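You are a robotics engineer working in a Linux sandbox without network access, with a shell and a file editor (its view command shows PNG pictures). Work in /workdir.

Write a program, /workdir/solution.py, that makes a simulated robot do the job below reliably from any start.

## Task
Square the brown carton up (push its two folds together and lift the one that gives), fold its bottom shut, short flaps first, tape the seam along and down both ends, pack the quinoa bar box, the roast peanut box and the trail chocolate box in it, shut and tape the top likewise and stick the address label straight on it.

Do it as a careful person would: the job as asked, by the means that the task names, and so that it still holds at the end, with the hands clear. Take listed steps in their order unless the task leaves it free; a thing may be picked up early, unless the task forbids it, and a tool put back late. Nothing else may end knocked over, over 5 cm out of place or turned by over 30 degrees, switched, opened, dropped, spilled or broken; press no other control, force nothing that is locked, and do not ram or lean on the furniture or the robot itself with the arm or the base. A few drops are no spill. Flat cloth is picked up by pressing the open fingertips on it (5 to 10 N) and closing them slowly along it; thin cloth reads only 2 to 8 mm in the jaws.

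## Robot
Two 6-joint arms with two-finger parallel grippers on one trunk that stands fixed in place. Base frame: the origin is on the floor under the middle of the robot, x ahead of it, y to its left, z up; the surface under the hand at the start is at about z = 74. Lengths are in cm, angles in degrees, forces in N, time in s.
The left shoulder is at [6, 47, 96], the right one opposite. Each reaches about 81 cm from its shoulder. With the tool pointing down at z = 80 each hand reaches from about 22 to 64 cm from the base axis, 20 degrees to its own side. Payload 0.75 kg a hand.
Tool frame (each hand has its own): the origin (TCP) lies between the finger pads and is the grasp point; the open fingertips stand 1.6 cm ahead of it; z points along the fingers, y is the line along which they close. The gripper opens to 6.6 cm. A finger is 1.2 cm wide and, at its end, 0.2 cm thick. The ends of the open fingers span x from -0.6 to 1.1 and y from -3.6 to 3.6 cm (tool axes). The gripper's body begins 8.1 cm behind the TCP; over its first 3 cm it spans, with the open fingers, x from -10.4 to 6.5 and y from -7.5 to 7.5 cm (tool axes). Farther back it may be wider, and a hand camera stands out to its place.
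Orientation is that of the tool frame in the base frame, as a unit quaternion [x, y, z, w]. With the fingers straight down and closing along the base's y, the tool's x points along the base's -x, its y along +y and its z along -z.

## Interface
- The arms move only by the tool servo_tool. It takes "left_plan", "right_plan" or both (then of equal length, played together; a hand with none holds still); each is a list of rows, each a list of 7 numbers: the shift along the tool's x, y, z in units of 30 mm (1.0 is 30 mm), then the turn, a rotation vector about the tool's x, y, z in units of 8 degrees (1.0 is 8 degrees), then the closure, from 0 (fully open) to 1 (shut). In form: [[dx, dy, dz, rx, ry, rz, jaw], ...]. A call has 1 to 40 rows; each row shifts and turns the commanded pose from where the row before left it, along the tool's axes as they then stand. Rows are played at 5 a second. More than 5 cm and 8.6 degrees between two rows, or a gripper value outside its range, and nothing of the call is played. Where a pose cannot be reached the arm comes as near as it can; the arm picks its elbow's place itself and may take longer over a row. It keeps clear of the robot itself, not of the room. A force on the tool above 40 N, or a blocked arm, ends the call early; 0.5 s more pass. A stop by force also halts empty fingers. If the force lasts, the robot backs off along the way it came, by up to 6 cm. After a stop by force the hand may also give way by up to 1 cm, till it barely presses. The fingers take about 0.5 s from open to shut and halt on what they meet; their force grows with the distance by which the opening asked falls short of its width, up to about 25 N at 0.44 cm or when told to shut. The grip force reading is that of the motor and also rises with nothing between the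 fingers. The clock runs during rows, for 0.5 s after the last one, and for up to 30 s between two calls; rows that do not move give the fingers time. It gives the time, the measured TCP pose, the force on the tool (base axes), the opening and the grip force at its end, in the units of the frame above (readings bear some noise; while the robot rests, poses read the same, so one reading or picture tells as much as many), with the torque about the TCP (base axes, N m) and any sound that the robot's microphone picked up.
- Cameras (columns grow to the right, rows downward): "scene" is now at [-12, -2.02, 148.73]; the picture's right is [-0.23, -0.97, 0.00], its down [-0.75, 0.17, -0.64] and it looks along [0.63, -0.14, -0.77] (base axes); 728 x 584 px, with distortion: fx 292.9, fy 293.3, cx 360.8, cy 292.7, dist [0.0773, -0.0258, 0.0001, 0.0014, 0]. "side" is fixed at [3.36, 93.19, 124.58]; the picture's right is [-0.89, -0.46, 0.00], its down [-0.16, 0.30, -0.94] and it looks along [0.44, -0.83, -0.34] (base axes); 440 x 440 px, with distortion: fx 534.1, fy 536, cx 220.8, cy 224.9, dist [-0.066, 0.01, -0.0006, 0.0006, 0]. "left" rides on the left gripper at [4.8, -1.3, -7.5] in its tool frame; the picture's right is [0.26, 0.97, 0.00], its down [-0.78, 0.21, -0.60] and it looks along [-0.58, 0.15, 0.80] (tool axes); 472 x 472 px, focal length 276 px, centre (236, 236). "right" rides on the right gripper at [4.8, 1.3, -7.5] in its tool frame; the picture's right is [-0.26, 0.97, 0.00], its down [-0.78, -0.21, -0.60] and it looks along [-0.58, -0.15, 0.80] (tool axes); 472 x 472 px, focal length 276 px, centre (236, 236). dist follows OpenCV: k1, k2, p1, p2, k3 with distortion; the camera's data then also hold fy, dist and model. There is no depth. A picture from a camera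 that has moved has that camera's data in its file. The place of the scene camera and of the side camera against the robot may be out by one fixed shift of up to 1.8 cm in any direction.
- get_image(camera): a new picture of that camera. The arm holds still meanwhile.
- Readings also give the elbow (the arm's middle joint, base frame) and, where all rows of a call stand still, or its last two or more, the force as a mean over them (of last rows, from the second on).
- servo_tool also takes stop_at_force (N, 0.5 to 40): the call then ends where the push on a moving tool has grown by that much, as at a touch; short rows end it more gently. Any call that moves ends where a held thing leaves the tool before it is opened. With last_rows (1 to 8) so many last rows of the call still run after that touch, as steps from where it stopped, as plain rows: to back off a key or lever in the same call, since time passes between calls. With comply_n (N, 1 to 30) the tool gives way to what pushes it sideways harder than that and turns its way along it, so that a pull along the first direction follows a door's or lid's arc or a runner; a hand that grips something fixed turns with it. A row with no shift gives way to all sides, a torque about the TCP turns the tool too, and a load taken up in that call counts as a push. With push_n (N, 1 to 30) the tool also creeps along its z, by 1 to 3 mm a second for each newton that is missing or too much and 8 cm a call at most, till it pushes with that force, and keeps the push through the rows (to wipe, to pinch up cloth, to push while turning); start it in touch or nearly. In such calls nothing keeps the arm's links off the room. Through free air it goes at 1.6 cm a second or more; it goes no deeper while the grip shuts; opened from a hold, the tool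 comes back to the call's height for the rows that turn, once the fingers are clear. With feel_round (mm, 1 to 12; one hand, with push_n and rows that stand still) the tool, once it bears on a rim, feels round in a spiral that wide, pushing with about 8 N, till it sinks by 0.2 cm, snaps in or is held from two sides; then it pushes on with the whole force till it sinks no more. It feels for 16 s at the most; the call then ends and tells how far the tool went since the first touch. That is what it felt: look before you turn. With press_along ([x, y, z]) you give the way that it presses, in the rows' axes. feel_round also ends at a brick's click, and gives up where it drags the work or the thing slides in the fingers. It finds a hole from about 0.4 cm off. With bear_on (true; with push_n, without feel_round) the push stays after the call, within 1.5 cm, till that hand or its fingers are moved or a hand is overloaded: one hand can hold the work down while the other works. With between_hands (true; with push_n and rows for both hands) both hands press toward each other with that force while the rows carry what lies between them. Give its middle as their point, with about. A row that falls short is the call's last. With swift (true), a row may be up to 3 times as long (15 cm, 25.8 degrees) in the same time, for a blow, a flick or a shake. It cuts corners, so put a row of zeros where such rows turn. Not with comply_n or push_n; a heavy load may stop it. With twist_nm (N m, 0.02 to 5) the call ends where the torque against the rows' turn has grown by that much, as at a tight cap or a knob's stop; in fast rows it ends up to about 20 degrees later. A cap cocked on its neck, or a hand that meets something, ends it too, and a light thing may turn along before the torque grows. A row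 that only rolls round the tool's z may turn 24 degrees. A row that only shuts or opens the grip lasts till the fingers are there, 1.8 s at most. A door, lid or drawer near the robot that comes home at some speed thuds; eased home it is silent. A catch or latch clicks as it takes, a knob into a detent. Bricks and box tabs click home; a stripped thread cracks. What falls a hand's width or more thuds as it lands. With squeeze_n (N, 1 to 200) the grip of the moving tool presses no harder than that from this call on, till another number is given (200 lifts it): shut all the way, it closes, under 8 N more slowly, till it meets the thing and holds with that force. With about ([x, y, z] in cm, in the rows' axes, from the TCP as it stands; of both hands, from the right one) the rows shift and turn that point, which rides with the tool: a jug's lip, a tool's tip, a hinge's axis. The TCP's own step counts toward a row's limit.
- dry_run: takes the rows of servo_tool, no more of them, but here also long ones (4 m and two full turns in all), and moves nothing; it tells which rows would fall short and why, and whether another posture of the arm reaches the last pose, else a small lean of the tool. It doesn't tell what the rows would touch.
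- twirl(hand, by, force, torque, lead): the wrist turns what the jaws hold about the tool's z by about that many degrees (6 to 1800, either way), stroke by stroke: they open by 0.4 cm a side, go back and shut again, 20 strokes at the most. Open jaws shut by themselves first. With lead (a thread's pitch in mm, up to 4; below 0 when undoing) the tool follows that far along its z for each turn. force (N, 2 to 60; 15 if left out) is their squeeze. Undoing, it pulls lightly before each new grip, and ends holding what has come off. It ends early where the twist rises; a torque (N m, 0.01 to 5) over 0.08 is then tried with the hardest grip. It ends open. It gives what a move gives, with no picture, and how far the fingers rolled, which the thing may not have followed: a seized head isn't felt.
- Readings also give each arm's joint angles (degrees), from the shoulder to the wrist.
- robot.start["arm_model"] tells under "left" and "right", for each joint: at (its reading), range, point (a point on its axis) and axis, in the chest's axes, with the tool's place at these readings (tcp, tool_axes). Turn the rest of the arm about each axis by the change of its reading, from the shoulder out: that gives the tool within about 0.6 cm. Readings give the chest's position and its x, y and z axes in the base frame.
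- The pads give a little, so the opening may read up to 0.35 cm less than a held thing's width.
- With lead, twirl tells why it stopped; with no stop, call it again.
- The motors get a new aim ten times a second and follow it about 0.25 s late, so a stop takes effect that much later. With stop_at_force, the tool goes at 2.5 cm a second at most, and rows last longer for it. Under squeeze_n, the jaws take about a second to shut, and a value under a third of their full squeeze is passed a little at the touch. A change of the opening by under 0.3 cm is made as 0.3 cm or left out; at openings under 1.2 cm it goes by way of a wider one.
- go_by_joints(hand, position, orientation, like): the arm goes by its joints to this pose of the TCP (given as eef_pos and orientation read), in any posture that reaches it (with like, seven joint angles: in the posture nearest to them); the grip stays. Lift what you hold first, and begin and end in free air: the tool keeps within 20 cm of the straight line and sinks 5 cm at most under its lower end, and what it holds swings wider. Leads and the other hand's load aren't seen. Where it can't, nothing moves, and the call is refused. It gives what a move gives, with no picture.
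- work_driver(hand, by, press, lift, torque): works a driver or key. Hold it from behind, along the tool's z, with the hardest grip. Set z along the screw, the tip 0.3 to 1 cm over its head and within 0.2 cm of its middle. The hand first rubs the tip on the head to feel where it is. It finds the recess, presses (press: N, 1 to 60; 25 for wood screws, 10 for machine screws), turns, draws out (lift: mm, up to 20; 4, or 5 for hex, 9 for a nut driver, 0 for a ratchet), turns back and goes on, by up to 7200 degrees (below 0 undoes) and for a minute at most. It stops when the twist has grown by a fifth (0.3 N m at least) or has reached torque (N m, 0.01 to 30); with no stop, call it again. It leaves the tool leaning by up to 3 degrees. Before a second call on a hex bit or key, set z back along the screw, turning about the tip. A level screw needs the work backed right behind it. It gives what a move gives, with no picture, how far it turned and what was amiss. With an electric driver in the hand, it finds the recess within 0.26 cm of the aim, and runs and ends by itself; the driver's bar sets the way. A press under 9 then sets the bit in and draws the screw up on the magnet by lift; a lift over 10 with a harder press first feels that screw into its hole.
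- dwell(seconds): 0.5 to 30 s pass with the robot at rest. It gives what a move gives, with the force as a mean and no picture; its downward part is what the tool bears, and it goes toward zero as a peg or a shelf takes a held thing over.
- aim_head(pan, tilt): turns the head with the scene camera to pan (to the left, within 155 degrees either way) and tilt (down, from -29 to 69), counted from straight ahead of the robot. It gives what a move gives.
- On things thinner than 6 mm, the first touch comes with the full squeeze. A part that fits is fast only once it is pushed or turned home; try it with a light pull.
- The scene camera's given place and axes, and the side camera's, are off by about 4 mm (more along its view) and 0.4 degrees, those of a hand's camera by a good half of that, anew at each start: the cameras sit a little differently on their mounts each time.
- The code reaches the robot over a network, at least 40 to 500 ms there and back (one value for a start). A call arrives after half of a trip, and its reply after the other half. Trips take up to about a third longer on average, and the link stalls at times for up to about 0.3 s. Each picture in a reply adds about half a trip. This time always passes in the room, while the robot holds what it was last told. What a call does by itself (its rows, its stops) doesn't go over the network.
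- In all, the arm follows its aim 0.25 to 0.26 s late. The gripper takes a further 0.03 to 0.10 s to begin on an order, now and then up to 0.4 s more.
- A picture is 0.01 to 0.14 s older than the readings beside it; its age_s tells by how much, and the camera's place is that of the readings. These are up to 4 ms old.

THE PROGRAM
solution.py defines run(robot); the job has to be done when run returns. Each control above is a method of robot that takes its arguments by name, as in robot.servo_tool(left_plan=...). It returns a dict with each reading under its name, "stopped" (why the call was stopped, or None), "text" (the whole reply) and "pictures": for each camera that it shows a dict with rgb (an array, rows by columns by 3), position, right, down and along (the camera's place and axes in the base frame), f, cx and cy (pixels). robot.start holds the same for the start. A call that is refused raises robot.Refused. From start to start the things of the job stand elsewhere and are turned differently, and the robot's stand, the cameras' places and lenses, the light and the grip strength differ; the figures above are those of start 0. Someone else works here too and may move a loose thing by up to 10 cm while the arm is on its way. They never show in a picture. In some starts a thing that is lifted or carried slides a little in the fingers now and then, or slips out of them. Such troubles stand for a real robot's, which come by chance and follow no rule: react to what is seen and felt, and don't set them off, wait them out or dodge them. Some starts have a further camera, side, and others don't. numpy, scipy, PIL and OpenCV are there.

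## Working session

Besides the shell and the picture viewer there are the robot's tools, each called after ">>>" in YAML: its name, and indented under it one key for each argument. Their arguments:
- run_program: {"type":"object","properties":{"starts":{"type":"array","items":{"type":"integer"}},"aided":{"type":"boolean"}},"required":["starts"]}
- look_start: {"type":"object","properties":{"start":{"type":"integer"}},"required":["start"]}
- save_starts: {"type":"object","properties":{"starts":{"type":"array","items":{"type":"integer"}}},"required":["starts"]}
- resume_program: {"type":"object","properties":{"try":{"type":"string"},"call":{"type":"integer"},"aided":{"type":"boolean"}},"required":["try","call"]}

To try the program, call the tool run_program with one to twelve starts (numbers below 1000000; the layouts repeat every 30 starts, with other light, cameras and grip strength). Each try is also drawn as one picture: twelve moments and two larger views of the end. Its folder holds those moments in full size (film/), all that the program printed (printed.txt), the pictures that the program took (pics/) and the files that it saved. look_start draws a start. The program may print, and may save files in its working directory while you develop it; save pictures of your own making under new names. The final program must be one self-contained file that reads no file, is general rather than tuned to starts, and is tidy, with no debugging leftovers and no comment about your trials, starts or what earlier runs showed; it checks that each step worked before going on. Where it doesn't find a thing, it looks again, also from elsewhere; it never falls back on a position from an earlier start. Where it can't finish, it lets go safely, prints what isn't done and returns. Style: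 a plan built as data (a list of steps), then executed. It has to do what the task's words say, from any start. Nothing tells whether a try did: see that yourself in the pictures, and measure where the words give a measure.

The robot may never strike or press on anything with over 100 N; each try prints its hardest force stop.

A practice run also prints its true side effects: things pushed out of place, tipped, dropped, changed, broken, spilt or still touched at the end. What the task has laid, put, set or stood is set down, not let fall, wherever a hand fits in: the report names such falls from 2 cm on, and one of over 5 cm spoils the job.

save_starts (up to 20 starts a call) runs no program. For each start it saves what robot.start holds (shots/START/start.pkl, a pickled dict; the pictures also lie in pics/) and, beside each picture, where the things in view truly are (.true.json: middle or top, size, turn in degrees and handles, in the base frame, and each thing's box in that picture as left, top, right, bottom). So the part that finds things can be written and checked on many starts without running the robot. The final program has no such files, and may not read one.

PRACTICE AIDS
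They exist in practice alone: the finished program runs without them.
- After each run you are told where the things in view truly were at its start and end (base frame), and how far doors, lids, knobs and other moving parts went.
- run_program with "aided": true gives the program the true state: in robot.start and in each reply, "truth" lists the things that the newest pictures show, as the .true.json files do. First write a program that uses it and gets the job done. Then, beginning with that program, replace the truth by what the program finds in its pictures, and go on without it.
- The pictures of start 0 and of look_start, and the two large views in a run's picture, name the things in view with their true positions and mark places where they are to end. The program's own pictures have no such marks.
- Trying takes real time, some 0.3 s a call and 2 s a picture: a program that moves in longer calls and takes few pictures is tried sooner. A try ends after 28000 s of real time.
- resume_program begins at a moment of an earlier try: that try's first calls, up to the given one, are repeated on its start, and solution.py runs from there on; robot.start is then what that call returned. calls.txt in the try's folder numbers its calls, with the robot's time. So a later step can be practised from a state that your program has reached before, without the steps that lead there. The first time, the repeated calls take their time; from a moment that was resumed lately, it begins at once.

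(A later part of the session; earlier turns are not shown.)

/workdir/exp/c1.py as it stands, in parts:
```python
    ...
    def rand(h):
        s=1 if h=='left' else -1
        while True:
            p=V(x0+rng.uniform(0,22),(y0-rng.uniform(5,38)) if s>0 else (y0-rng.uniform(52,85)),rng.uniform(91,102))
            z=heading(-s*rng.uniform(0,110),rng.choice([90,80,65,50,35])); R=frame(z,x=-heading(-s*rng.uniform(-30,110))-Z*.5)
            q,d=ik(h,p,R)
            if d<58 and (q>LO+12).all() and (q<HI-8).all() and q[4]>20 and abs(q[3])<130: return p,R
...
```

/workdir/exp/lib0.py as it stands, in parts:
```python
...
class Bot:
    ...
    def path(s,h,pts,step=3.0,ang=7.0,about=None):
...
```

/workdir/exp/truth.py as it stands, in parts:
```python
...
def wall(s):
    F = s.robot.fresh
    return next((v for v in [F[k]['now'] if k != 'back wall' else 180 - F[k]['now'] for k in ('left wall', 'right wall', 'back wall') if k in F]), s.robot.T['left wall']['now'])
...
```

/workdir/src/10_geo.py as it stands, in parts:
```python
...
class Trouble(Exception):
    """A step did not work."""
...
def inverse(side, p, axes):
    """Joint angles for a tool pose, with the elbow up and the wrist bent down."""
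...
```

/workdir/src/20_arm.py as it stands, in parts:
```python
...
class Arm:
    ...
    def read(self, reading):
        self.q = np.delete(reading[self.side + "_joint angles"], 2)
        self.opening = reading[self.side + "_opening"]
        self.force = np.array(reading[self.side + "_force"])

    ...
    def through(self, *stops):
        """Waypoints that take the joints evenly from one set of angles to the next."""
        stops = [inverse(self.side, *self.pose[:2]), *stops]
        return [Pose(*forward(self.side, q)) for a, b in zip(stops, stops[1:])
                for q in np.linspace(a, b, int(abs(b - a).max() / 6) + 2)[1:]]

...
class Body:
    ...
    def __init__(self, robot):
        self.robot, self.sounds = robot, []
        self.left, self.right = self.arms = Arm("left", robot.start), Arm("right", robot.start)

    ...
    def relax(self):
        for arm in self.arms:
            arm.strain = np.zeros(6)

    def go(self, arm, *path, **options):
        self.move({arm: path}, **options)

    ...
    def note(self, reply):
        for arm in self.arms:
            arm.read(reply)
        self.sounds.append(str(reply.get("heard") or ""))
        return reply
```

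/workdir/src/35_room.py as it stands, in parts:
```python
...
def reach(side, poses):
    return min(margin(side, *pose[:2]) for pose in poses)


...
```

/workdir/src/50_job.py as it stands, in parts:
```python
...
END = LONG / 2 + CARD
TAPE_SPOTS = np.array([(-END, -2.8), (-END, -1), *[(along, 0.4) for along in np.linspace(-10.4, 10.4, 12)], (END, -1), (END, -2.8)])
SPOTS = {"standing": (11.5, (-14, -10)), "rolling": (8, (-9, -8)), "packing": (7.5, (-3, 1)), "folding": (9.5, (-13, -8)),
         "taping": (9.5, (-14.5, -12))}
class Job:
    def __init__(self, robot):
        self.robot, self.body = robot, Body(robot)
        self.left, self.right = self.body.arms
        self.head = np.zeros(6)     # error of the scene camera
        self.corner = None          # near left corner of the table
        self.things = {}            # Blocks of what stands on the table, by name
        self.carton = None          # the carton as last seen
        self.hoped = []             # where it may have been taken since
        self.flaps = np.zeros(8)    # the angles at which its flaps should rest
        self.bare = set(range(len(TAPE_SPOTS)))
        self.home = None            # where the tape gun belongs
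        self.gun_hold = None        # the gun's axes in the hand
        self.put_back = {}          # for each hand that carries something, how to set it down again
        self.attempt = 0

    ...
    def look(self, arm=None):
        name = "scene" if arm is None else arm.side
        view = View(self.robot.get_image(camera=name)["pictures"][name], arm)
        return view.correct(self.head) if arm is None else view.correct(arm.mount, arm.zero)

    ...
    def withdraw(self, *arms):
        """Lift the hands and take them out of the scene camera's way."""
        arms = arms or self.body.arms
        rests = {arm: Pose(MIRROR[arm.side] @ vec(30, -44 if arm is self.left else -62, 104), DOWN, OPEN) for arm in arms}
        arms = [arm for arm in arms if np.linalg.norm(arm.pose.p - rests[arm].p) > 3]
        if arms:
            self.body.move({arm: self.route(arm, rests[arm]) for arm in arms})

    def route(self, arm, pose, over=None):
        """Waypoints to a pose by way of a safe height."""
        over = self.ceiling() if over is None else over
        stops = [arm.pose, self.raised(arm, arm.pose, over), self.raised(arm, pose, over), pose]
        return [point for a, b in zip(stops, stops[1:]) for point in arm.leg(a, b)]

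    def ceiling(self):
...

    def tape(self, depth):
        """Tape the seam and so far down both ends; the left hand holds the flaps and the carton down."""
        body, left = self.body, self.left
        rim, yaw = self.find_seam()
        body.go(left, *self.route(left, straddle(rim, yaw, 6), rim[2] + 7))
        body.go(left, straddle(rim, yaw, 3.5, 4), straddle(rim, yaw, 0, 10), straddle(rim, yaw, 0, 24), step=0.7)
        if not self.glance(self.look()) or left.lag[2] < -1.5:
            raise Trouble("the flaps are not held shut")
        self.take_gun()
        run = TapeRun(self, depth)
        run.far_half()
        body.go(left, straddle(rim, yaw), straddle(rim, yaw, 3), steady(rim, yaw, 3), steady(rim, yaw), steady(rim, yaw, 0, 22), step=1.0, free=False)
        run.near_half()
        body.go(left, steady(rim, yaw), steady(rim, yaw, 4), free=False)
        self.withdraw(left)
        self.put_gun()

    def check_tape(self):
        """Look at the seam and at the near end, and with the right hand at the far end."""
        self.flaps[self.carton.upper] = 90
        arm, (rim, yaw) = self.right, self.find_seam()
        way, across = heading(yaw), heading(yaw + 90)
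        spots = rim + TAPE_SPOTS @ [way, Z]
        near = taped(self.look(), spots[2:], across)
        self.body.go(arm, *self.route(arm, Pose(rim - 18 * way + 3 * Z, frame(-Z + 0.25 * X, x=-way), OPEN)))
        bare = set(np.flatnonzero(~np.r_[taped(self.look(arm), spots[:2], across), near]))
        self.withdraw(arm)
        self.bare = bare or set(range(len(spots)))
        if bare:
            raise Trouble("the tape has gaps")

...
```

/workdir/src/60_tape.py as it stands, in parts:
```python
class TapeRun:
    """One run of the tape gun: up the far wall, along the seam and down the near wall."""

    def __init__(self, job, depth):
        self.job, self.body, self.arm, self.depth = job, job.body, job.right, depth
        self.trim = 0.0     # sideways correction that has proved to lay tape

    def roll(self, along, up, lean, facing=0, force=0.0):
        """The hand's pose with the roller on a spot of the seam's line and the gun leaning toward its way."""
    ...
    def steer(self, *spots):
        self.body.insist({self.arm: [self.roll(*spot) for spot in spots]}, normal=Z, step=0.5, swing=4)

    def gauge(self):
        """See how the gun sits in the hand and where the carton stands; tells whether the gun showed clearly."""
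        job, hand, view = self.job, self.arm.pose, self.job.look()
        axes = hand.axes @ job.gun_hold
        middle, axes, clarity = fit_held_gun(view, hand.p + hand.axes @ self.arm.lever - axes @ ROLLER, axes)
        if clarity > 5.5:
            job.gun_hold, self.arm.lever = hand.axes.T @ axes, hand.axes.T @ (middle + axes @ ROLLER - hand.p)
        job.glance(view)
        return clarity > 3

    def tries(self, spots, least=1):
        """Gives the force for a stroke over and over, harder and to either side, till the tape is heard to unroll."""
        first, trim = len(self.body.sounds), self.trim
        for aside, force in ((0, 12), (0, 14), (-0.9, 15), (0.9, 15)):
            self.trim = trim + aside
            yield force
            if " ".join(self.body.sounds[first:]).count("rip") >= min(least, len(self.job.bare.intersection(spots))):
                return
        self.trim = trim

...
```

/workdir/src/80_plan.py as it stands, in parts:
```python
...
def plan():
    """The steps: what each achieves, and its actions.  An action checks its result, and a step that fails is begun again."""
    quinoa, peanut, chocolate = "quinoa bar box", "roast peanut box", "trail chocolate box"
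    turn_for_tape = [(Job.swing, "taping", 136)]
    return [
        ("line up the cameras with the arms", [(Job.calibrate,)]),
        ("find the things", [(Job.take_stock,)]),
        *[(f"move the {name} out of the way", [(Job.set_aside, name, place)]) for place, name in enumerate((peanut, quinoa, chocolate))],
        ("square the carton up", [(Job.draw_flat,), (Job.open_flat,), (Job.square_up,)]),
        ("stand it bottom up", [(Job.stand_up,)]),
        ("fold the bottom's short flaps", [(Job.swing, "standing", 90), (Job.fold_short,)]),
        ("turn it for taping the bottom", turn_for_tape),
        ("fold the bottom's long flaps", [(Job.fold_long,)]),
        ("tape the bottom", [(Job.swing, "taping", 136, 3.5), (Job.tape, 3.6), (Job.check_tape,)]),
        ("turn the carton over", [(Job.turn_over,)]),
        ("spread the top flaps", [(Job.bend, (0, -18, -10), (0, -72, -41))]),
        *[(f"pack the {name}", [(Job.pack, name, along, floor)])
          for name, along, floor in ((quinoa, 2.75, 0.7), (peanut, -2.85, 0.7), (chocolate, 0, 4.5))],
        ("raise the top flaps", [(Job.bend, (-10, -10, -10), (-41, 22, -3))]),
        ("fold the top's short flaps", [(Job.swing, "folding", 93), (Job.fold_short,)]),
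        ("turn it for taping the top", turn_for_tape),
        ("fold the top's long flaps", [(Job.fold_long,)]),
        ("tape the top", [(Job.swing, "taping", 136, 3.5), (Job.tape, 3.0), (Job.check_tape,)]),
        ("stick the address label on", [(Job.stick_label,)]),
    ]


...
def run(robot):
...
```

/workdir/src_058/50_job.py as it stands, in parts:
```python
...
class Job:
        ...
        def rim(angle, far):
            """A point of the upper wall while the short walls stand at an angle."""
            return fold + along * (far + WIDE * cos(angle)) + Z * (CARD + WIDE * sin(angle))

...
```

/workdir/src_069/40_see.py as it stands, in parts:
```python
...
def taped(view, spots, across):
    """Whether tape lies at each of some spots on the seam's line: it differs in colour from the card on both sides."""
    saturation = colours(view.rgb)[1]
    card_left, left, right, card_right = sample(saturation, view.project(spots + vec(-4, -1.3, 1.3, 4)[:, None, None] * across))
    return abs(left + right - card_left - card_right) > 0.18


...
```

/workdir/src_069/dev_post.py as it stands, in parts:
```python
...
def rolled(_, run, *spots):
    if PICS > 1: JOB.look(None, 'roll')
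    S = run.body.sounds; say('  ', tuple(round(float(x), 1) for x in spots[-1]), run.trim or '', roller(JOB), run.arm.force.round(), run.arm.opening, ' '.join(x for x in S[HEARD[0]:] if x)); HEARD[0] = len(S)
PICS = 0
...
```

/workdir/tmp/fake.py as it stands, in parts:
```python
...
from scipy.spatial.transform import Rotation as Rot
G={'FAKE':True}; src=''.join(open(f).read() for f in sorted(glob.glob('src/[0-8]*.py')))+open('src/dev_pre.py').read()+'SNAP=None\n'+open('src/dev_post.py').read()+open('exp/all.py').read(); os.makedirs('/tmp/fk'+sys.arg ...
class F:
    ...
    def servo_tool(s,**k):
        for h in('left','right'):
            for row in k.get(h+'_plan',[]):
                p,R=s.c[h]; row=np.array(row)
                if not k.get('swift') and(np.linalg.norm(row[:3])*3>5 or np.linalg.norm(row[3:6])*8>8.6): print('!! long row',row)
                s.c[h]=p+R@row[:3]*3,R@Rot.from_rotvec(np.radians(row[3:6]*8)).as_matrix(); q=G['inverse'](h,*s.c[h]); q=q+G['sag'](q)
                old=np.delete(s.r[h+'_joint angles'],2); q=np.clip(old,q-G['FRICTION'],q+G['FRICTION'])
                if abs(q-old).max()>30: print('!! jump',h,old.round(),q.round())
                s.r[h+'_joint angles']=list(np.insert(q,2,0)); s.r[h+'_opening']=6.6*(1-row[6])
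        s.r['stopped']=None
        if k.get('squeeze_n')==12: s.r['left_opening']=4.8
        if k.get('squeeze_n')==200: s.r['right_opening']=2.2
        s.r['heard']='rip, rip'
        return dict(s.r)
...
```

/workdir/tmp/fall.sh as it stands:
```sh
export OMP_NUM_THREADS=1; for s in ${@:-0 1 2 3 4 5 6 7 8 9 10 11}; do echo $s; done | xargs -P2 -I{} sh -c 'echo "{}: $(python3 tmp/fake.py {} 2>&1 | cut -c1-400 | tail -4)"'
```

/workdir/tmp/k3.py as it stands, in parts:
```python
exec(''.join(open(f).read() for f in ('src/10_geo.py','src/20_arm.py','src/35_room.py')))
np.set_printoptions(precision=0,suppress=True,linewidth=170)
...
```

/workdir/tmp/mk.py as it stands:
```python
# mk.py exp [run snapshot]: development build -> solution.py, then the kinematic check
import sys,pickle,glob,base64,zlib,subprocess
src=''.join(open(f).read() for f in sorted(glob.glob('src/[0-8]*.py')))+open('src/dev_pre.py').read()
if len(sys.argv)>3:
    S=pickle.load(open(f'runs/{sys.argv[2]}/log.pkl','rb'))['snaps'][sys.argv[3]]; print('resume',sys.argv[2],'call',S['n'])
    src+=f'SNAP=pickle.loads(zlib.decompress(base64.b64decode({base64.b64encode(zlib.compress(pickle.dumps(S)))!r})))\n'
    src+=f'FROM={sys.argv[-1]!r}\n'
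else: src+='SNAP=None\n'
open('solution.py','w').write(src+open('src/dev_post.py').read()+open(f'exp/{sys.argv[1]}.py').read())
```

View /workdir/tmp/t.png

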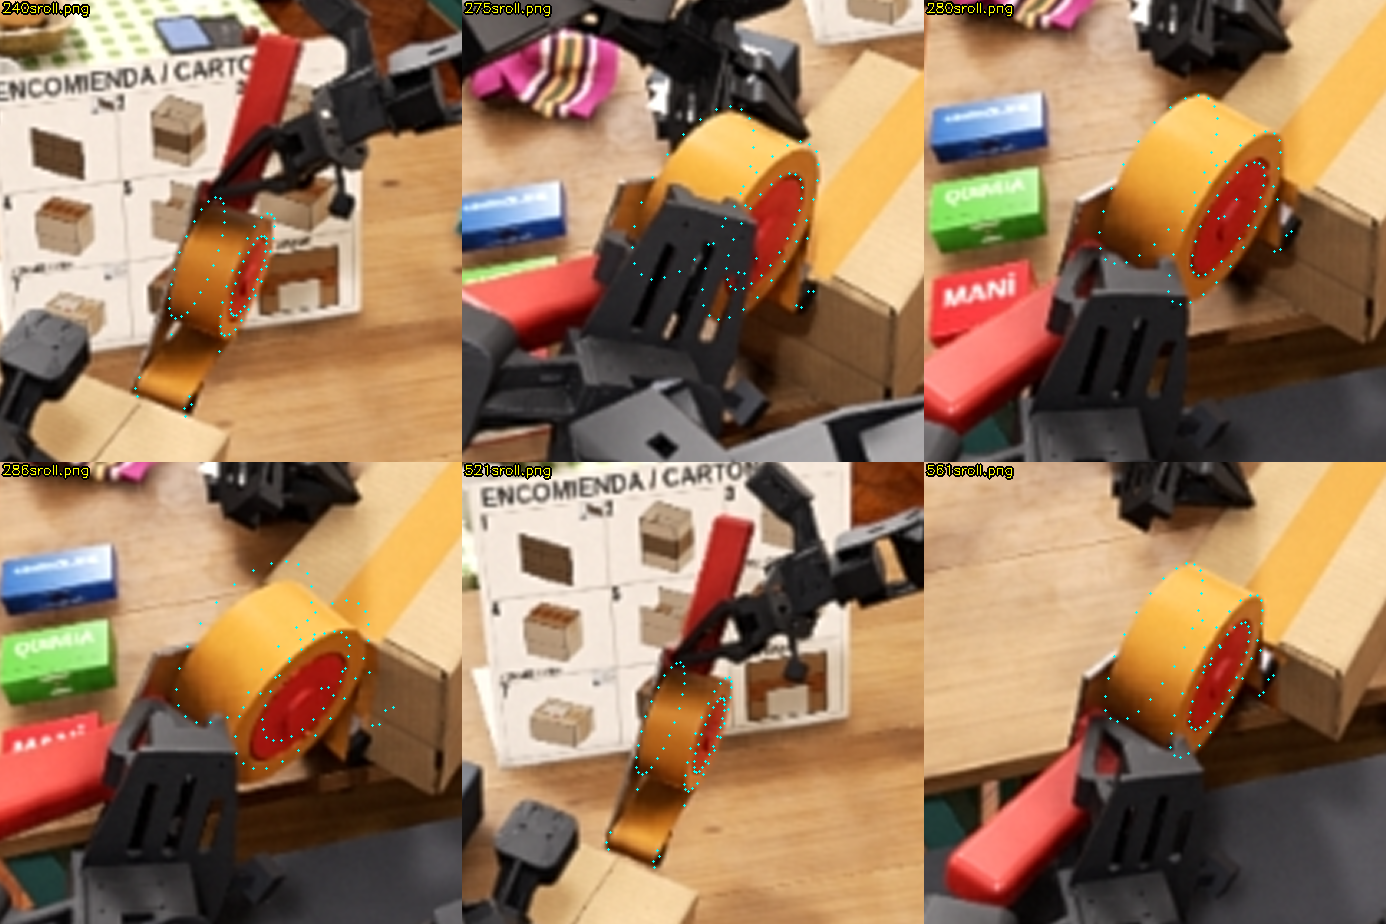

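```bash
cd /workdir && python3 - <<'E'
import sys; sys.path.insert(0,'tmp'); from sub import *
sub('src/60_tape.py','''    def __init__(self, job, depth):
        self.job, self.body, self.arm, self.depth = job, job.body, job.right, depth
''','''    def __init__(self, job):
        self.job, self.body, self.arm = job, job.body, job.right
''','''    def gauge(self):''','''    def gauge(self, least=5.5):''',"clarity > 5.5","clarity > least")
cut('src/60_tape.py','    def tries(',None,'''    def tries(self, *pieces):
        """Counts the tries of a stroke, the later ones a little to either side, till some pieces of the tape are laid."""
        trim = self.trim
        for again, aside in enumerate((0, 0, -0.9, 0.9)):
            self.trim, self.body.sounds = trim + aside, ""
            yield again
            if self.job.bare.isdisjoint(pieces):
                return
        self.trim = trim

    def laid(self, piece):
        """Whether a piece of the tape is on; the tape is heard as it unrolls."""
        if "rip" in self.body.sounds:
            self.job.bare.discard(piece)
        self.body.sounds = ""
        return piece not in self.job.bare

    def on_wall(self, pieces, lean):
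        """Lay pieces on an end wall with no more force than it takes, since that force pries the grip open."""
        out, force = np.sign(TAPE_SPOTS[pieces[0], 0]), 3

        def spot(piece, force=0.0, off=0.0, lower=0.6):
            return (END + off) * out, TAPE_SPOTS[piece, 1] - lower, lean, 90 * out, force

        self.go(spot(pieces[0]))
        for piece in pieces:
            if piece in TAPE_ENDS:
                spots = [spot(piece, force, 0, lower) for lower in (-0.5, -0.1, 0.3, 0.6) if self.arm.opening < 2.35]
            else:
                spots = [spot(piece, more) for more in range(force, 16, 2)]
            for *place, force in spots:
                self.go((*place, force))
                if self.laid(piece):
                    break
            if piece in self.job.bare - TAPE_ENDS:
                break
        self.go(spot(piece, 0, 0, 0), spot(piece, 0, 0.8, 0))

    def along_top(self, *stations):
        def spot(along, up=0.0, force=0.0):
            return along, up, np.interp(along, [-10, -3, 4, 9, 11], [0, 8, 20, 36, 42]), 0, force

        for start, stop in zip(stations, stations[1:]):
            piece = 3 + abs(TAPE_SPOTS[3:-3, 0] - stop).argmin()
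            for again in self.tries(piece):
                force = 14 if again else 12
                if again:
                    self.go(spot(stop), spot(stop, 0.8))
                if again or start == stop:
                    back = max(start - 1, -10.5)
                    self.steer(*[spot(back, 0.8)] * 2)
                    self.gauge()
                    self.steer(*[spot(back, 0.8)] * 2)
                    self.go(spot(back), spot(back, 0, force))
                self.steer(spot(stop + 0.5 * bool(again) * (abs(stop) < 9), 0, force))
                self.laid(piece)

    def far_half(self):
        lean = next((lean for lean in (-25, -12) if reach("right", [self.roll(-END - 2.5, up, lean, -90) for up in (3, -5)]) > 4), 0)
        above = (-END - 2.5, 3, lean, -90)
        self.body.go(self.arm, *self.arm.through(inverse("right", *self.roll(*above)[:2])))
        for _ in self.tries(1, 2):
            self.go(above, step=1.0)
            if not self.gauge():
                raise Trouble("the tape gun has shifted in the hand")
            self.go(above, (-END - 2, -3.4, lean, -90), step=1.5)
            self.on_wall((1, 0, 2), lean)
        self.go((-END - 0.5, 1.8, lean / 2, -90))
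        self.along_top(-10.5, -10.5, -7.9, -5.4, -2.9)

    def near_half(self):
        self.gauge()
        self.along_top(-2.9, -0.3, 2.3, 4.9, 7.4, 9.9)
        self.go((END - 0.5, 0, 44, 0, 4), (END + 1.2, 0, 50))
        self.steer(*[(END + 0.8, 0, 56, 90)] * 2)
        for again in self.tries(15, 16):
            self.go((END + 0.5, -1.6, 62, 90))
            self.body.relax()
            if again:
                self.gauge(1.5)
            self.on_wall((15, 16, 17), 62)
        self.cut()
        self.go((END + 3, -3.3, 36, 90), (END + 3, 6, 25, 90), (0, 8, 10), step=1.5)

    def cut(self):
        """Tip the gun till its blade meets the wall."""
        for force in (5, 8, 11):
            self.go((END, -3.3, 50, 90), (END + 0.4, -3.3, 34, 90, force))
            if "snap" in self.body.sounds:
                break
        self.go((END + 0.4, -3.3, 36, 90))
''')
sub('src/20_arm.py','robot, []','robot, ""','self.sounds.append(str(reply.get("heard") or ""))','self.sounds += str(reply.get("heard") or "")')
sub('src/50_job.py','''TAPE_SPOTS = np.array([(-END, -2.8), (-END, -1), *[(along, 0.4) for along in np.linspace(-10.4, 10.4, 12)], (END, -1), (END, -2.8)])
''','''# The tape is followed piece by piece: their places along the seam and above the rim.  It holds without its last pieces.
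TAPE_SPOTS = np.array([*[(-END, up) for up in (-4.7, -2.8, -1)], *[(along, 0.4) for along in np.linspace(-10.4, 10.4, 12)],
                       *[(END, up) for up in (-1, -2.8, -4.7)]])
TAPE_ENDS = {0, len(TAPE_SPOTS) - 1}
''',"def tape(self, depth):","def tape(self):","Tape the seam and so far down both ends","Tape the seam and down both ends","TapeRun(self, depth)","TapeRun(self)",
"taped(self.look(), spots[2:], across)","taped(self.look(), spots[3:], across)","spots[:2], across), near]))","spots[:3], across), near])) - TAPE_ENDS")
s=open('src/80_plan.py').read().replace('[(Job.swing, "taping", 136, 3.5), (Job.tape, 3.6), (Job.check_tape,)]','taping').replace('[(Job.swing, "taping", 136, 3.5), (Job.tape, 3.0), (Job.check_tape,)]','taping')
s=s.replace('''    return [
''','''    taping = [(Job.swing, "taping", 136, 3.5), (Job.tape,), (Job.check_tape,)]
    return [
''',1); open('src/80_plan.py','w').write(s)
sub('src/dev_post.py',"S = run.body.sounds;","S = [e['r'].get('heard') for e in JOB.robot.log];")
sub('tmp/fake.py',"'rip, rip'","'rip, snap' if np.random.rand()<float(os.environ.get('RIP',1)) else ''")
E
RIP=0.4 sh tmp/fall.sh 0 1 3 7;  python3 tmp/mk.py part 071_start0 10 10-10
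```

```text
0: end at call 636 21 stick_label {('11 turn_over', 'right', 'platform'): 0.3}
1: end at call 618 21 stick_label 
3: end at call 586 21 stick_label 
7: end at call 650 21 stick_label 
resume 071_start0 call 222
```

>>> resume_program:
  try: "071_start0"
  call: 222
  aided: true

```text
start 0: the program ran to its end; ended at 1013 s after 216 calls; force stops 0; side effects: none; picture: runs/072_start0/film.png
truly, at the start (base frame, cm): brown carton middle [43.7, -30.6, 74.2], turned -99.0 degrees; quinoa bar box middle [35.8, -8.7, 75.9], turned -24.0 degrees; brown carton inside top [39.3, -29.9, 81.8], turned -99.0 degrees; roast peanut box middle [36.1, 1.1, 76.0], turned 1.0 degrees; trail chocolate box middle [47.6, -3.7, 75.5], turned -84.0 degrees; address label middle [59.8, -2.3, 81.5], turned -124.0 degrees; brown carton left bottom flap middle [35.9, -25.8, 74.8], turned to 0.0 degrees (shut 90.0, open 0.0); brown carton front bottom flap middle [35.0, -29.2, 74.2], turned to 0.0 degrees (shut 90.0, open 0.0); brown carton left wall middle [44.3, -27.1, 74.8], turned to 2.0 degrees (shut 90.0, open 0.0); brown carton back bottom flap middle [32.7, -44.0, 75.1], turned to 0.0 degrees (shut 90.0, open 0.0); brown carton back wall middle [41.4, -45.4, 75.1], turned to 178.0 degrees (shut 90.0, open 0.0); brown carton left top flap middle [52.7, -28.4, 74.8], turned to 0.0 degrees (shut 90.0, open 0.0); brown carton front top flap middle [52.5, -31.9, 74.2], turned to 0.0 degrees (shut 90.0, open 0.0); brown carton back top flap middle [50.2, -46.7, 75.1], turned to 0.0 degrees (shut 90.0, open 0.0)
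truly, at the end (base frame, cm): brown carton middle [31.8, -19.9, 86.6], turned -44.0 degrees; quinoa bar box middle [41.8, 17.8, 75.9], turned -90.0 degrees; brown carton inside top [37.2, -14.4, 91.1], turned -44.0 degrees; roast peanut box middle [32.2, 17.8, 76.0], turned -90.0 degrees; trail chocolate box middle [51.4, 18.1, 75.5], turned -90.0 degrees; address label middle [59.8, -2.3, 81.5], turned -124.0 degrees; red tape gun middle [53.1, -70.5, 76.9], turned -12.0 degrees
truly, parts that move: brown carton left bottom flap turns from 90 (shut) to 0 (open) degrees: 0 at the start, 0 to 90.3 on the way, 90 at the end; brown carton front bottom flap turns from 90 (shut) to 0 (open) degrees: 0 at the start, -1 to 90.4 on the way, 90.2 at the end; brown carton left wall turns from 90 (shut) to 0 (open) degrees: 2 at the start, 2 to 92.1 on the way, 91.5 at the end; brown carton back bottom flap turns from 90 (shut) to 0 (open) degrees: 0 at the start, 0 to 90.4 on the way, 90.3 at the end; brown carton back wall turns from 90 (shut) to 0 (open) degrees: 178 at the start, 87.9 to 178 on the way, 88.5 at the end; brown carton left top flap turns from 90 (shut) to 0 (open) degrees: 0 at the start, 0 to 0 on the way, 0 at the end; brown carton front top flap turns from 90 (shut) to 0 (open) degrees: 0 at the start, 0 to 5.1 on the way, 1.1 at the end; brown carton back top flap turns from 90 (shut) to 0 (open) degrees: 0 at the start, -0.6 to 3.6 on the way, 1.2 at the end
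#327 10 check_tape TROUBLE the tape has gaps
end at call 438 10 check_tape
```

```bash
cd /workdir; cut -c1-200 runs/072_start0/notes.txt | grep -v "90. 90. 90. 90"
```

```text
#222 -- 10 tape the bottom
#223 carton [ 37.6 -14.1  86.5] yaw -44 wall 91 q 0.62 [ 51.  54.  92. -30.] T [31.7, -19.6, 86.6] -44.0 90
#224 carton [ 37.6 -14.1  86.5] yaw -44 wall 91 q 0.62 [ 51.  54.  92. -30.] T [31.7, -19.6, 86.6] -44.0 90
#237    (-13.8, 3.0, -25.0, -90.0)  roller [-15.3   0.2   3.4] true [-14.7  -0.2   3.5] [-6.  0. -5.] 2.18 
#238    gauge [ 0.2  0.3 -0.5] q 13
#240    (-13.3, -3.4, -25.0, -90.0)  roller [-14.9  -0.   -3.2] true [-14.    0.1  -2.8] [-1. -0. -4.] 2.18 
#242    (-11.3, -3.4, -25.0, -90.0, 0.0)  roller [-12.9   0.1  -3.5] true [-12.    0.2  -3. ] [ 7. -0. -4.] 2.18 
#244    (-11.3, -3.4, -25.0, -90.0, 3.0)  roller [-12.8   0.2  -3.6] true [-12.1   0.3  -3.3] [ 7. -1. -4.] 2.18 
#246    (-11.3, -3.4, -25.0, -90.0, 5.0)  roller [-12.6   0.3  -3.6] true [-12.    0.3  -3.3] [ 8. -3. -3.] 2.18 rip
#248    (-11.3, -4.2, -25.0, -90.0, 5.0)  roller [-12.6   0.   -4.1] true [-12.1   0.2  -3.9] [ 3. -3. -2.] 2.18 
#250    (-11.3, -4.6, -25.0, -90.0, 5.0)  roller [-12.7   0.   -4.5] true [-12.1   0.2  -4.2] [ 3. -3. -2.] 2.18 
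#252    (-11.3, -5.0, -25.0, -90.0, 5.0)  roller [-12.6   0.1  -4.8] true [-12.1   0.2  -4.6] [ 3. -4. -2.] 2.18 
#254    (-11.3, -5.3, -25.0, -90.0, 5.0)  roller [-12.6   0.1  -5.2] true [-12.    0.4  -4.9] [ 2. -3. -2.] 2.18 
#256    (-11.3, -1.6, -25.0, -90.0, 5.0)  roller [-12.6   0.1  -1.8] true [-12.    0.1  -1.6] [ 4. -2. -7.] 2.18 rip
#258    (-12.2, -1.0, -25.0, -90.0, 0.0)  roller [-13.7   0.2  -0.7] true [-13.1   0.4  -0.4] [-5. -0. -6.] 2.18 
#260    (-11.8, 1.8, -12.5, -90.0)  roller [-13.1   0.2   1.8] true [-12.4   0.4   2.1] [ 6.  2. -4.] 2.18 
#263    (-10.5, 0.8, 0.0, 0.0, 0.0)  roller [-10.6   0.1   2.1] true [-9.7  0.3  2.3] [ 4.  2. -3.] 2.18 
#264    gauge [ 0.4 -0.7  0.2] q 12
#267    (-10.5, 0.8, 0.0, 0.0, 0.0)  roller [-10.5   0.1   2.1] true [-10.4  -0.1   2.7] [ 3.  0. -4.] 2.18 
#269    (-10.5, 0.0, 0.0, 0.0, 12.0)  roller [-10.5   0.3   0.5] true [-10.4   0.2   1.1] [1. 0. 7.] 2.18 snap, rip
#271    (-10.5, 0.0, 0.0, 0.0, 12.0)  roller [-10.5   0.4   0.5] true [-10.4   0.2   1.1] [ 1. -0.  7.] 2.18 
#273    (-7.9, 0.0, 2.4, 0.0, 12.0)  roller [-8.2  0.2  0.5] true [-7.8  0.1  1.2] [4. 1. 4.] 2.18 rip
#275    (-5.4, 0.0, 5.3, 0.0, 12.0)  roller [-5.5  0.   0.5] true [-5.1  0.1  1.2] [3. 2. 4.] 2.18 rip
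#277    (-2.9, 0.0, 8.2, 0.0, 12.0)  roller [-2.8  0.   0.4] true [-2.4  0.1  1.2] [2. 1. 3.] 2.18 rip
#279    gauge [-0.1  0.1 -0.2] q 10
#281    (-0.3, 0.0, 12.6, 0.0, 12.0)  roller [-0.5 -0.2  0.6] true [-0.  -0.   1.2] [ 0. -4.  2.] 2.18 rip
#283    (2.3, 0.0, 17.1, 0.0, 12.0)  roller [ 2.4 -0.1  0.6] true [2.9 0.  1.2] [-1. -3.  2.] 2.18 rip, rip
#285    (4.9, 0.0, 22.9, 0.0, 12.0)  roller [ 5.  -0.1  0.5] true [5.6 0.2 1.2] [ 0. -4.  1.] 2.18 rip
#287    (7.4, 0.0, 30.9, 0.0, 12.0)  roller [7.7 0.  0.5] true [8.4 0.2 1.1] [-0. -4.  1.] 2.18 rip, rip
#289    (9.9, 0.0, 38.7, 0.0, 12.0)  roller [10.2 -0.1  0.5] true [10.9  0.3  1.1] [ 1. -6.  1.] 2.18 rip
#291    (12.5, 0.0, 50.0)  roller [13.3 -0.4  1.2] true [14.2  0.   1.8] [ 2. -7. -5.] 2.18 
#294    (12.2, 0.0, 56.0, 90.0)  roller [13.8 -0.1 -0.6] true [14.5  0.3  0. ] [-0.  5. -4.] 2.18 
#296    (11.8, -1.6, 62.0, 90.0)  roller [13.3 -0.6 -1.3] true [14.2 -0.1 -0.7] [ 0. -4. -4.] 2.18 
#298    (11.3, -1.6, 62.0, 90.0, 0.0)  roller [12.5 -0.3 -1.1] true [13.5  0.2 -0.5] [ 1. -6. -4.] 2.18 
#300    (11.3, -1.6, 62.0, 90.0, 3.0)  roller [12.3 -0.3 -1. ] true [13.4 -0.  -0.5] [-1. -1. -3.] 2.18 rip
#302    (11.3, -3.4, 62.0, 90.0, 3.0)  roller [12.3 -0.1 -3.5] true [13.3  0.2 -3.1] [-2.  2. -3.] 2.18 
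#304    (11.3, -4.2, 62.0, 90.0, 3.0)  roller [12.3 -0.2 -4.3] true [13.3  0.1 -3.8] [-2.  2. -2.] 2.18 
#306    (12.2, -4.7, 62.0, 90.0, 0.0)  roller [13.3 -0.1 -4.9] true [14.4  0.3 -4.4] [ 1. -6. -4.] 2.18 
#308    (11.8, -3.3, 34.0, 90.0, 5.0)  roller [12.6  0.  -3.6] true [13.8  0.5 -3.1] [-2.  8. -2.] 2.21 snap
#310    (11.8, -3.3, 36.0, 90.0)  roller [13.   0.  -3.4] true [14.2  0.3 -3. ] [ 0. -5. -5.] 2.21 
#312    (0.0, 8.0, 10.0)  roller [0.  0.  9.4] true [0.5 0.2 9.8] [ 1.  1. -6.] 2.18 
#324 taped [1 1 1 1 1 1 1 1 1 1 1 1 1 0 0]
#326 taped [1 1 0]
#327 TROUBLE the tape has gaps [('dev', "a, b = FROM.split('-'); steps(job, int(a), int(b))"), ('steps', 't = carry_out(job, actions)'), ('carry_out', 'action(job, *arguments)')] L lag[ 0.2 -0.1 -0.3]
#348    (-13.8, 3.0, -25.0, -90.0)  roller [-15.3   0.1   3.6] true [-14.9   1.5   3.9] [-6.  0. -6.] 2.18 
#349    gauge [0.1 0.4 1.2] q 12
#351    (-13.3, -3.4, -25.0, -90.0)  roller [-14.9  -0.1  -3. ] true [-14.    0.2  -2.2] [ 0. -0. -2.] 2.18 
#353    (-11.3, -3.4, -25.0, -90.0, 0.0)  roller [-12.9   0.   -3.3] true [-12.    0.2  -2.5] [ 6.  1. -4.] 2.18 
#355    (-11.3, -3.4, -25.0, -90.0, 3.0)  roller [-12.7   0.   -3.3] true [-11.9   0.4  -2.5] [ 8. -1. -4.] 2.18 
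#357    (-11.3, -4.2, -25.0, -90.0, 3.0)  roller [-12.7  -0.   -3.9] true [-12.    0.2  -3.3] [ 2. -2. -2.] 2.18 
#359    (-11.3, -1.6, -25.0, -90.0, 3.0)  roller [-12.7   0.1  -1.7] true [-12.    0.3  -1. ] [ 4. -0. -6.] 2.18 
#361    (-11.3, -1.6, -25.0, -90.0, 5.0)  roller [-12.7   0.1  -1.6] true [-12.    0.2  -0.9] [ 7. -3. -4.] 2.18 
#363    (-11.3, -1.6, -25.0, -90.0, 7.0)  roller [-12.6   0.1  -1.5] true [-11.8   0.2  -0.9] [ 8. -2. -3.] 2.21 rip
#365    (-12.2, -1.0, -25.0, -90.0, 0.0)  roller [-13.5  -0.   -0.6] true [-12.9   0.    0. ] [-5. -0. -5.] 2.21 
#367    (-11.8, 1.8, -12.5, -90.0)  roller [-13.1   0.1   1.9] true [-12.3   0.2   2.5] [ 6.  2. -2.] 2.18 
#370    (-10.5, 0.8, 0.0, 0.0, 0.0)  roller [-10.5   0.    2.3] true [-9.5  0.1  2.8] [ 5.  3. -2.] 2.18 
#371    gauge [ 0.3 -0.2  0. ] q 11
#374    (-10.5, 0.8, 0.0, 0.0, 0.0)  roller [-10.5   0.1   2.2] true [-9.7  0.1  3. ] [ 2.  0. -3.] 2.18 
#376    (-10.5, 0.0, 0.0, 0.0, 12.0)  roller [-10.7   0.5   0.3] true [-9.8  0.5  1.3] [ 1. -0.  4.] 2.18 rip
#378    (-10.5, 0.0, 0.0, 0.0, 12.0)  roller [-10.7   0.5   0.3] true [-9.8  0.5  1.3] [ 0. -0.  4.] 2.18 
#380    (-7.9, 0.0, 2.4, 0.0, 12.0)  roller [-7.9  0.3  0.3] true [-6.9  0.4  1.3] [5. 0. 2.] 2.18 rip
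#382    (-5.4, 0.0, 5.3, 0.0, 12.0)  roller [-5.5  0.   0.3] true [-4.5 -0.   1.2] [4. 2. 3.] 2.18 rip
#384    (-2.9, 0.0, 8.2, 0.0, 12.0)  roller [-2.8 -0.1  0.4] true [-1.8  0.1  1.3] [3. 2. 1.] 2.18 rip
#386    gauge [-0.1 -0.1 -0.1] q 9
#388    (-0.3, 0.0, 12.6, 0.0, 12.0)  roller [-0.3 -0.2  0.4] true [0.5 0.1 1.2] [-1. -3. -0.] 2.18 rip, rip
#390    (2.3, 0.0, 17.1, 0.0, 12.0)  roller [ 2.4 -0.1  0.5] true [3.5 0.2 1.2] [-0. -3.  0.] 2.18 rip
#392    (4.9, 0.0, 22.9, 0.0, 12.0)  roller [ 5.2 -0.   0.5] true [6.5 0.3 1.1] [-0. -4.  1.] 2.18 rip, rip
#394    (7.4, 0.0, 30.9, 0.0, 12.0)  roller [ 7.5 -0.   0.6] true [8.6 0.3 1.1] [-0. -3.  1.] 2.18 rip
#396    (9.9, 0.0, 38.7, 0.0, 12.0)  roller [10.  -0.2  0.6] true [11.1  0.2  1.2] [ 0. -5.  2.] 2.18 rip
#398    (12.5, 0.0, 50.0)  roller [13.3 -0.2  1.1] true [14.4  0.2  1.6] [ 0. -4. -6.] 2.18 
#401    (12.2, 0.0, 56.0, 90.0)  roller [13.8 -0.1 -0.4] true [15.3  0.3 -0.2] [-1.  3. -4.] 2.18 
#403    (11.8, -1.6, 62.0, 90.0)  roller [13.  -0.3 -1.7] true [14.5  0.1 -1.5] [-0. -2. -3.] 2.18 
#405    (11.3, -1.6, 62.0, 90.0, 0.0)  roller [12.7 -0.1 -1.5] true [14.2  0.1 -1.3] [ 1. -1. -5.] 2.18 
#407    (11.3, -1.6, 62.0, 90.0, 3.0)  roller [11.8 -0.  -1.2] true [13.2  0.4 -1. ] [ 0. -0. -4.] 2.18 
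#409    (11.3, -3.4, 62.0, 90.0, 3.0)  roller [11.9 -0.1 -3.3] true [13.2  0.2 -3.1] [-1. -0. -3.] 2.18 
#411    (11.3, -3.4, 62.0, 90.0, 5.0)  roller [11.9 -0.1 -3.5] true [13.3  0.2 -3.5] [-2.  3. -2.] 2.18 
#413    (11.3, -3.4, 62.0, 90.0, 7.0)  roller [11.8 -0.  -3.6] true [13.2  0.3 -3.4] [-2. -0. -3.] 2.18 rip
#415    (11.3, -4.2, 62.0, 90.0, 7.0)  roller [11.8 -0.1 -4.1] true [13.2  0.2 -4. ] [-3.  3. -2.] 2.18 
#417    (12.2, -4.7, 62.0, 90.0, 0.0)  roller [13.3 -0.1 -4.8] true [14.8  0.3 -4.7] [ 2. -5. -4.] 2.18 
#419    (11.8, -3.3, 34.0, 90.0, 5.0)  roller [12.2  0.  -3.5] true [13.6  0.4 -3. ] [-2.  8. -3.] 2.18 snap
#421    (11.8, -3.3, 36.0, 90.0)  roller [13.1  0.2 -3.4] true [14.6  0.3 -2.9] [-0. -4. -4.] 2.18 
#423    (0.0, 8.0, 10.0)  roller [0.1 0.2 9.5] true [ 1.4  0.2 10.4] [ 1.  1. -5.] 2.18 
#435 taped [1 1 1 1 1 1 1 1 1 1 1 1 1 1 0]
#437 taped [1 1 1]
```

```bash
cd /workdir && python3 - <<'E'
import sys; sys.path.insert(0,'tmp'); from sub import *
cut('src/60_tape.py','    def tries(','    def cut(','''    def tries(self, rips=1):
        """Counts the tries of a stroke, the later ones a little to either side, till the tape has been heard to unroll."""
        trim, self.body.sounds = self.trim, ""
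        for again, aside in enumerate((0, 0, -0.9, 0.9)):
            self.trim = trim + aside
            yield again
            if self.body.sounds.count("rip") >= rips:
                return
        self.trim = trim

    def on_wall(self, out, lean, start, stop, least):
        """Roll over an end wall with no more force than it takes, since that force pries the grip open."""
        def spot(up, force=0.0):
            return END * out, up, lean, 90 * out, force

        self.go(spot(start))
        for force in range(least, 14, 2):
            self.go(spot(start, force))
            if "rip" in self.body.sounds:
                break
        self.go(spot(start, force + 1), spot(stop, force + 1), spot(stop), step=0.3)

    def along_top(self, *stations):
        def spot(along, up=0.0, force=0.0):
            return along, up, np.interp(along, [-10, -3, 4, 9, 11], [0, 8, 20, 36, 42]), 0, force

        for start, stop in zip(stations, stations[1:]):
            for again in self.tries():
                force, back = 14 if again else 12, max(start - 1, -10.2)
                if again:
                    self.go(spot(stop), spot(stop, 0.8))
                if again or start == stop:
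                    self.steer(*[spot(back, 0.8)] * 2)
                    self.gauge()
                    self.steer(*[spot(back, 0.8)] * 2)
                    self.go(spot(back), spot(back, 0, force))
                self.steer(spot(stop + 0.5 * (again > 0 and abs(stop) < 9), 0, force))

    def far_half(self):
        lean = next((lean for lean in (-25, -12) if reach("right", [self.roll(-END - 2.5, up, lean, -90) for up in (3, -5)]) > 4), 0)
        above = (-END - 2.5, 3, lean, -90)
        self.body.go(self.arm, *self.arm.through(inverse("right", *self.roll(*above)[:2])))
        for again in self.tries(2):
            self.go(above, step=1.0)
            if not self.gauge():
                raise Trouble("the tape gun has shifted in the hand")
            self.go(above, (-END - 2, -4.2, lean, -90), step=1.5)
            self.on_wall(-1, lean, -4.2, -0.5, 9 if again else 7)
        self.go((-END - 0.5, 1.8, lean / 2, -90))
        self.along_top(-10.2, -10.2, -7.6, -5.2, -2.8)

    def near_half(self):
        self.gauge()
        self.along_top(-2.8, -0.3, 2.3, 4.9, 7.5, 10.1)
        self.go((END - 0.5, 0, 44, 0, 4), (END + 1.2, 0, 50))
        self.steer(*[(END + 0.8, 0, 56, 90)] * 2)
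        for again in self.tries(2):
            self.go((END + 0.5, -1.9, 62, 90))
            self.body.relax()
            if again:
                self.gauge(1.5)
            self.on_wall(1, 62, -1.9, -5.7, 9 if again else 7)
        self.cut()
        self.go((END + 3, -4, 36, 90), (END + 3, 6, 25, 90), (0, 8, 10), step=1.5)

''')
cut('src/60_tape.py','    def cut(',None,'''    def cut(self):
        """Tip the gun till its blade meets the wall and the tape is heard to part."""
        self.body.sounds = ""
        for force in (5, 8, 11):
            self.go((END, -4.4, 50, 90), (END + 0.4, -4, 34, 90, force), (END + 0.4, -4, 36, 90))
            if "snap" in self.body.sounds:
                break
''')
cut('src/50_job.py','# The tape is followed','SPOTS = {"standing"','''TAPE_SPOTS = np.array([(-END, -2.8), (-END, -1), *[(along, 0.4) for along in range(-10, 11, 2)], (END, -1), (END, -2.8)])
''')
sub('src/50_job.py',"        self.bare = set(range(len(TAPE_SPOTS)))\n","","spots[3:]","spots[2:]")
cut('src/50_job.py','        bare = set(np.flat','            raise Trouble("the tape has gaps")','''        far = taped(self.look(arm), spots[:2], across)
        self.withdraw(arm)
        if not (near.all() and far.all()):
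''')
E
RIP=0.4 sh tmp/fall.sh 0 1 3 7;  python3 tmp/mk.py diag
```

```text
0: end at call 599 21 stick_label {('11 turn_over', 'right', 'platform'): 0.3}
1: end at call 592 21 stick_label 
3: end at call 598 21 stick_label 
7: end at call 615 21 stick_label 
```

>>> run_program:
  starts: [3]
  aided: true

```text
start 3: the program ran to its end; ended at 1405 s after 541 calls; force stops 1, the hardest at 41 N; side effects: none; picture: runs/073_start3/film.png
truly, at the start (base frame, cm): brown carton middle [51.4, -16.3, 74.2], turned -88.0 degrees; quinoa bar box middle [41.2, 2.2, 75.9], turned -38.0 degrees; brown carton inside top [46.9, -16.4, 81.8], turned -88.0 degrees; roast peanut box middle [41.7, 12.8, 76.0], turned -13.0 degrees; trail chocolate box middle [53.0, 5.4, 75.5], turned -83.0 degrees; address label middle [62.7, 4.5, 81.5], turned -84.0 degrees; brown carton back wall middle [51.9, -31.2, 75.1], turned to 178.0 degrees (shut 90.0, open 0.0); brown carton back bottom flap middle [43.0, -31.5, 75.1], turned to 0.0 degrees (shut 90.0, open 0.0); brown carton right bottom flap middle [43.5, -35.0, 74.4], turned to -0.0 degrees (shut 90.0, open 0.0); brown carton back top flap middle [60.7, -31.0, 75.1], turned to 0.0 degrees (shut 90.0, open 0.0); red tape gun middle [51.3, -49.6, 76.9], turned 15.0 degrees; brown carton front bottom flap middle [42.5, -16.5, 74.2], turned to 0.0 degrees (shut 90.0, open 0.0); brown carton left wall middle [51.3, -12.8, 74.8], turned to 2.0 degrees (shut 90.0, open 0.0); brown carton left bottom flap middle [42.8, -13.0, 74.8], turned to 0.0 degrees (shut 90.0, open 0.0); brown carton front top flap middle [60.3, -16.0, 74.2], turned to 0.0 degrees (shut 90.0, open 0.0); brown carton left top flap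 middle [59.8, -12.5, 74.8], turned to 0.0 degrees (shut 90.0, open 0.0)
truly, at the end (base frame, cm): brown carton middle [34.8, -7.0, 79.2], turned 93.0 degrees; quinoa bar box middle [41.6, -4.0, 76.5], turned -175.0 degrees; brown carton inside top [42.5, -6.7, 74.8], turned 93.0 degrees; roast peanut box middle [41.7, -9.6, 76.7], turned -177.0 degrees; trail chocolate box middle [42.4, -7.2, 80.0], turned -175.0 degrees; address label middle [62.7, 4.5, 81.5], turned -84.0 degrees; red tape gun middle [51.9, -49.2, 76.9], turned 16.0 degrees; brown carton right top flap middle [42.0, 4.7, 87.7], turned to 1.3 degrees (shut 90.0, open 0.0)
truly, parts that move: brown carton back wall turns from 90 (shut) to 0 (open) degrees: 178 at the start, 45 to 178 on the way, 92.6 at the end; brown carton back bottom flap turns from 90 (shut) to 0 (open) degrees: 0 at the start, -1.2 to 90.3 on the way, 90 at the end; brown carton right bottom flap turns from 90 (shut) to 0 (open) degrees: -0 at the start, -0 to 146.1 on the way, 89.7 at the end; brown carton back top flap turns from 90 (shut) to 0 (open) degrees: 0 at the start, -14.8 to 6.5 on the way, -0.4 at the end; brown carton front bottom flap turns from 90 (shut) to 0 (open) degrees: 0 at the start, -1.2 to 90.3 on the way, 90 at the end; brown carton left wall turns from 90 (shut) to 0 (open) degrees: 2 at the start, 2 to 135 on the way, 87.4 at the end; brown carton left bottom flap turns from 90 (shut) to 0 (open) degrees: 0 at the start, 0 to 146.6 on the way, 89.7 at the end; brown carton front top flap turns from 90 (shut) to 0 (open) degrees: 0 at the start, -69.8 to 33.5 on the way, 4.3 at the end
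#118 6 stand_up TROUBLE the carton has not turned
#224 9 fold_long TROUBLE a flap has sprung back
#262 10 check_tape TROUBLE the move was stopped: stopped in row 14 (left hand): the force on the tool passed its limit at 41 N (the readings are from after the stop); the comman
#439 16 bend TROUBLE a flap has sprung back
#474 17 fold_short TROUBLE the move was stopped: stopped in row 2 (right hand): the arm was blocked (hand on something outside); the commanded pose is now the measured one
#489 17 fold_short TROUBLE the move was stopped: stopped in row 2 (right hand): the arm was blocked (hand on something outside); the commanded pose is now the measured one
#512 17 fold_short TROUBLE the move was stopped: stopped in row 2 (right hand): the arm was blocked (hand on something outside); the commanded pose is now the measured one
#535 17 fold_short TROUBLE the move was stopped: stopped in row 2 (right hand): the arm was blocked (hand on something outside); the commanded pose is now the measured one
GAVE UP fold the top's short flaps the move was stopped: stopped in row 2 (right hand): the arm was blocked (hand on something outside); the commanded pose is now the measured one
end at call 541 17 fold_short
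```

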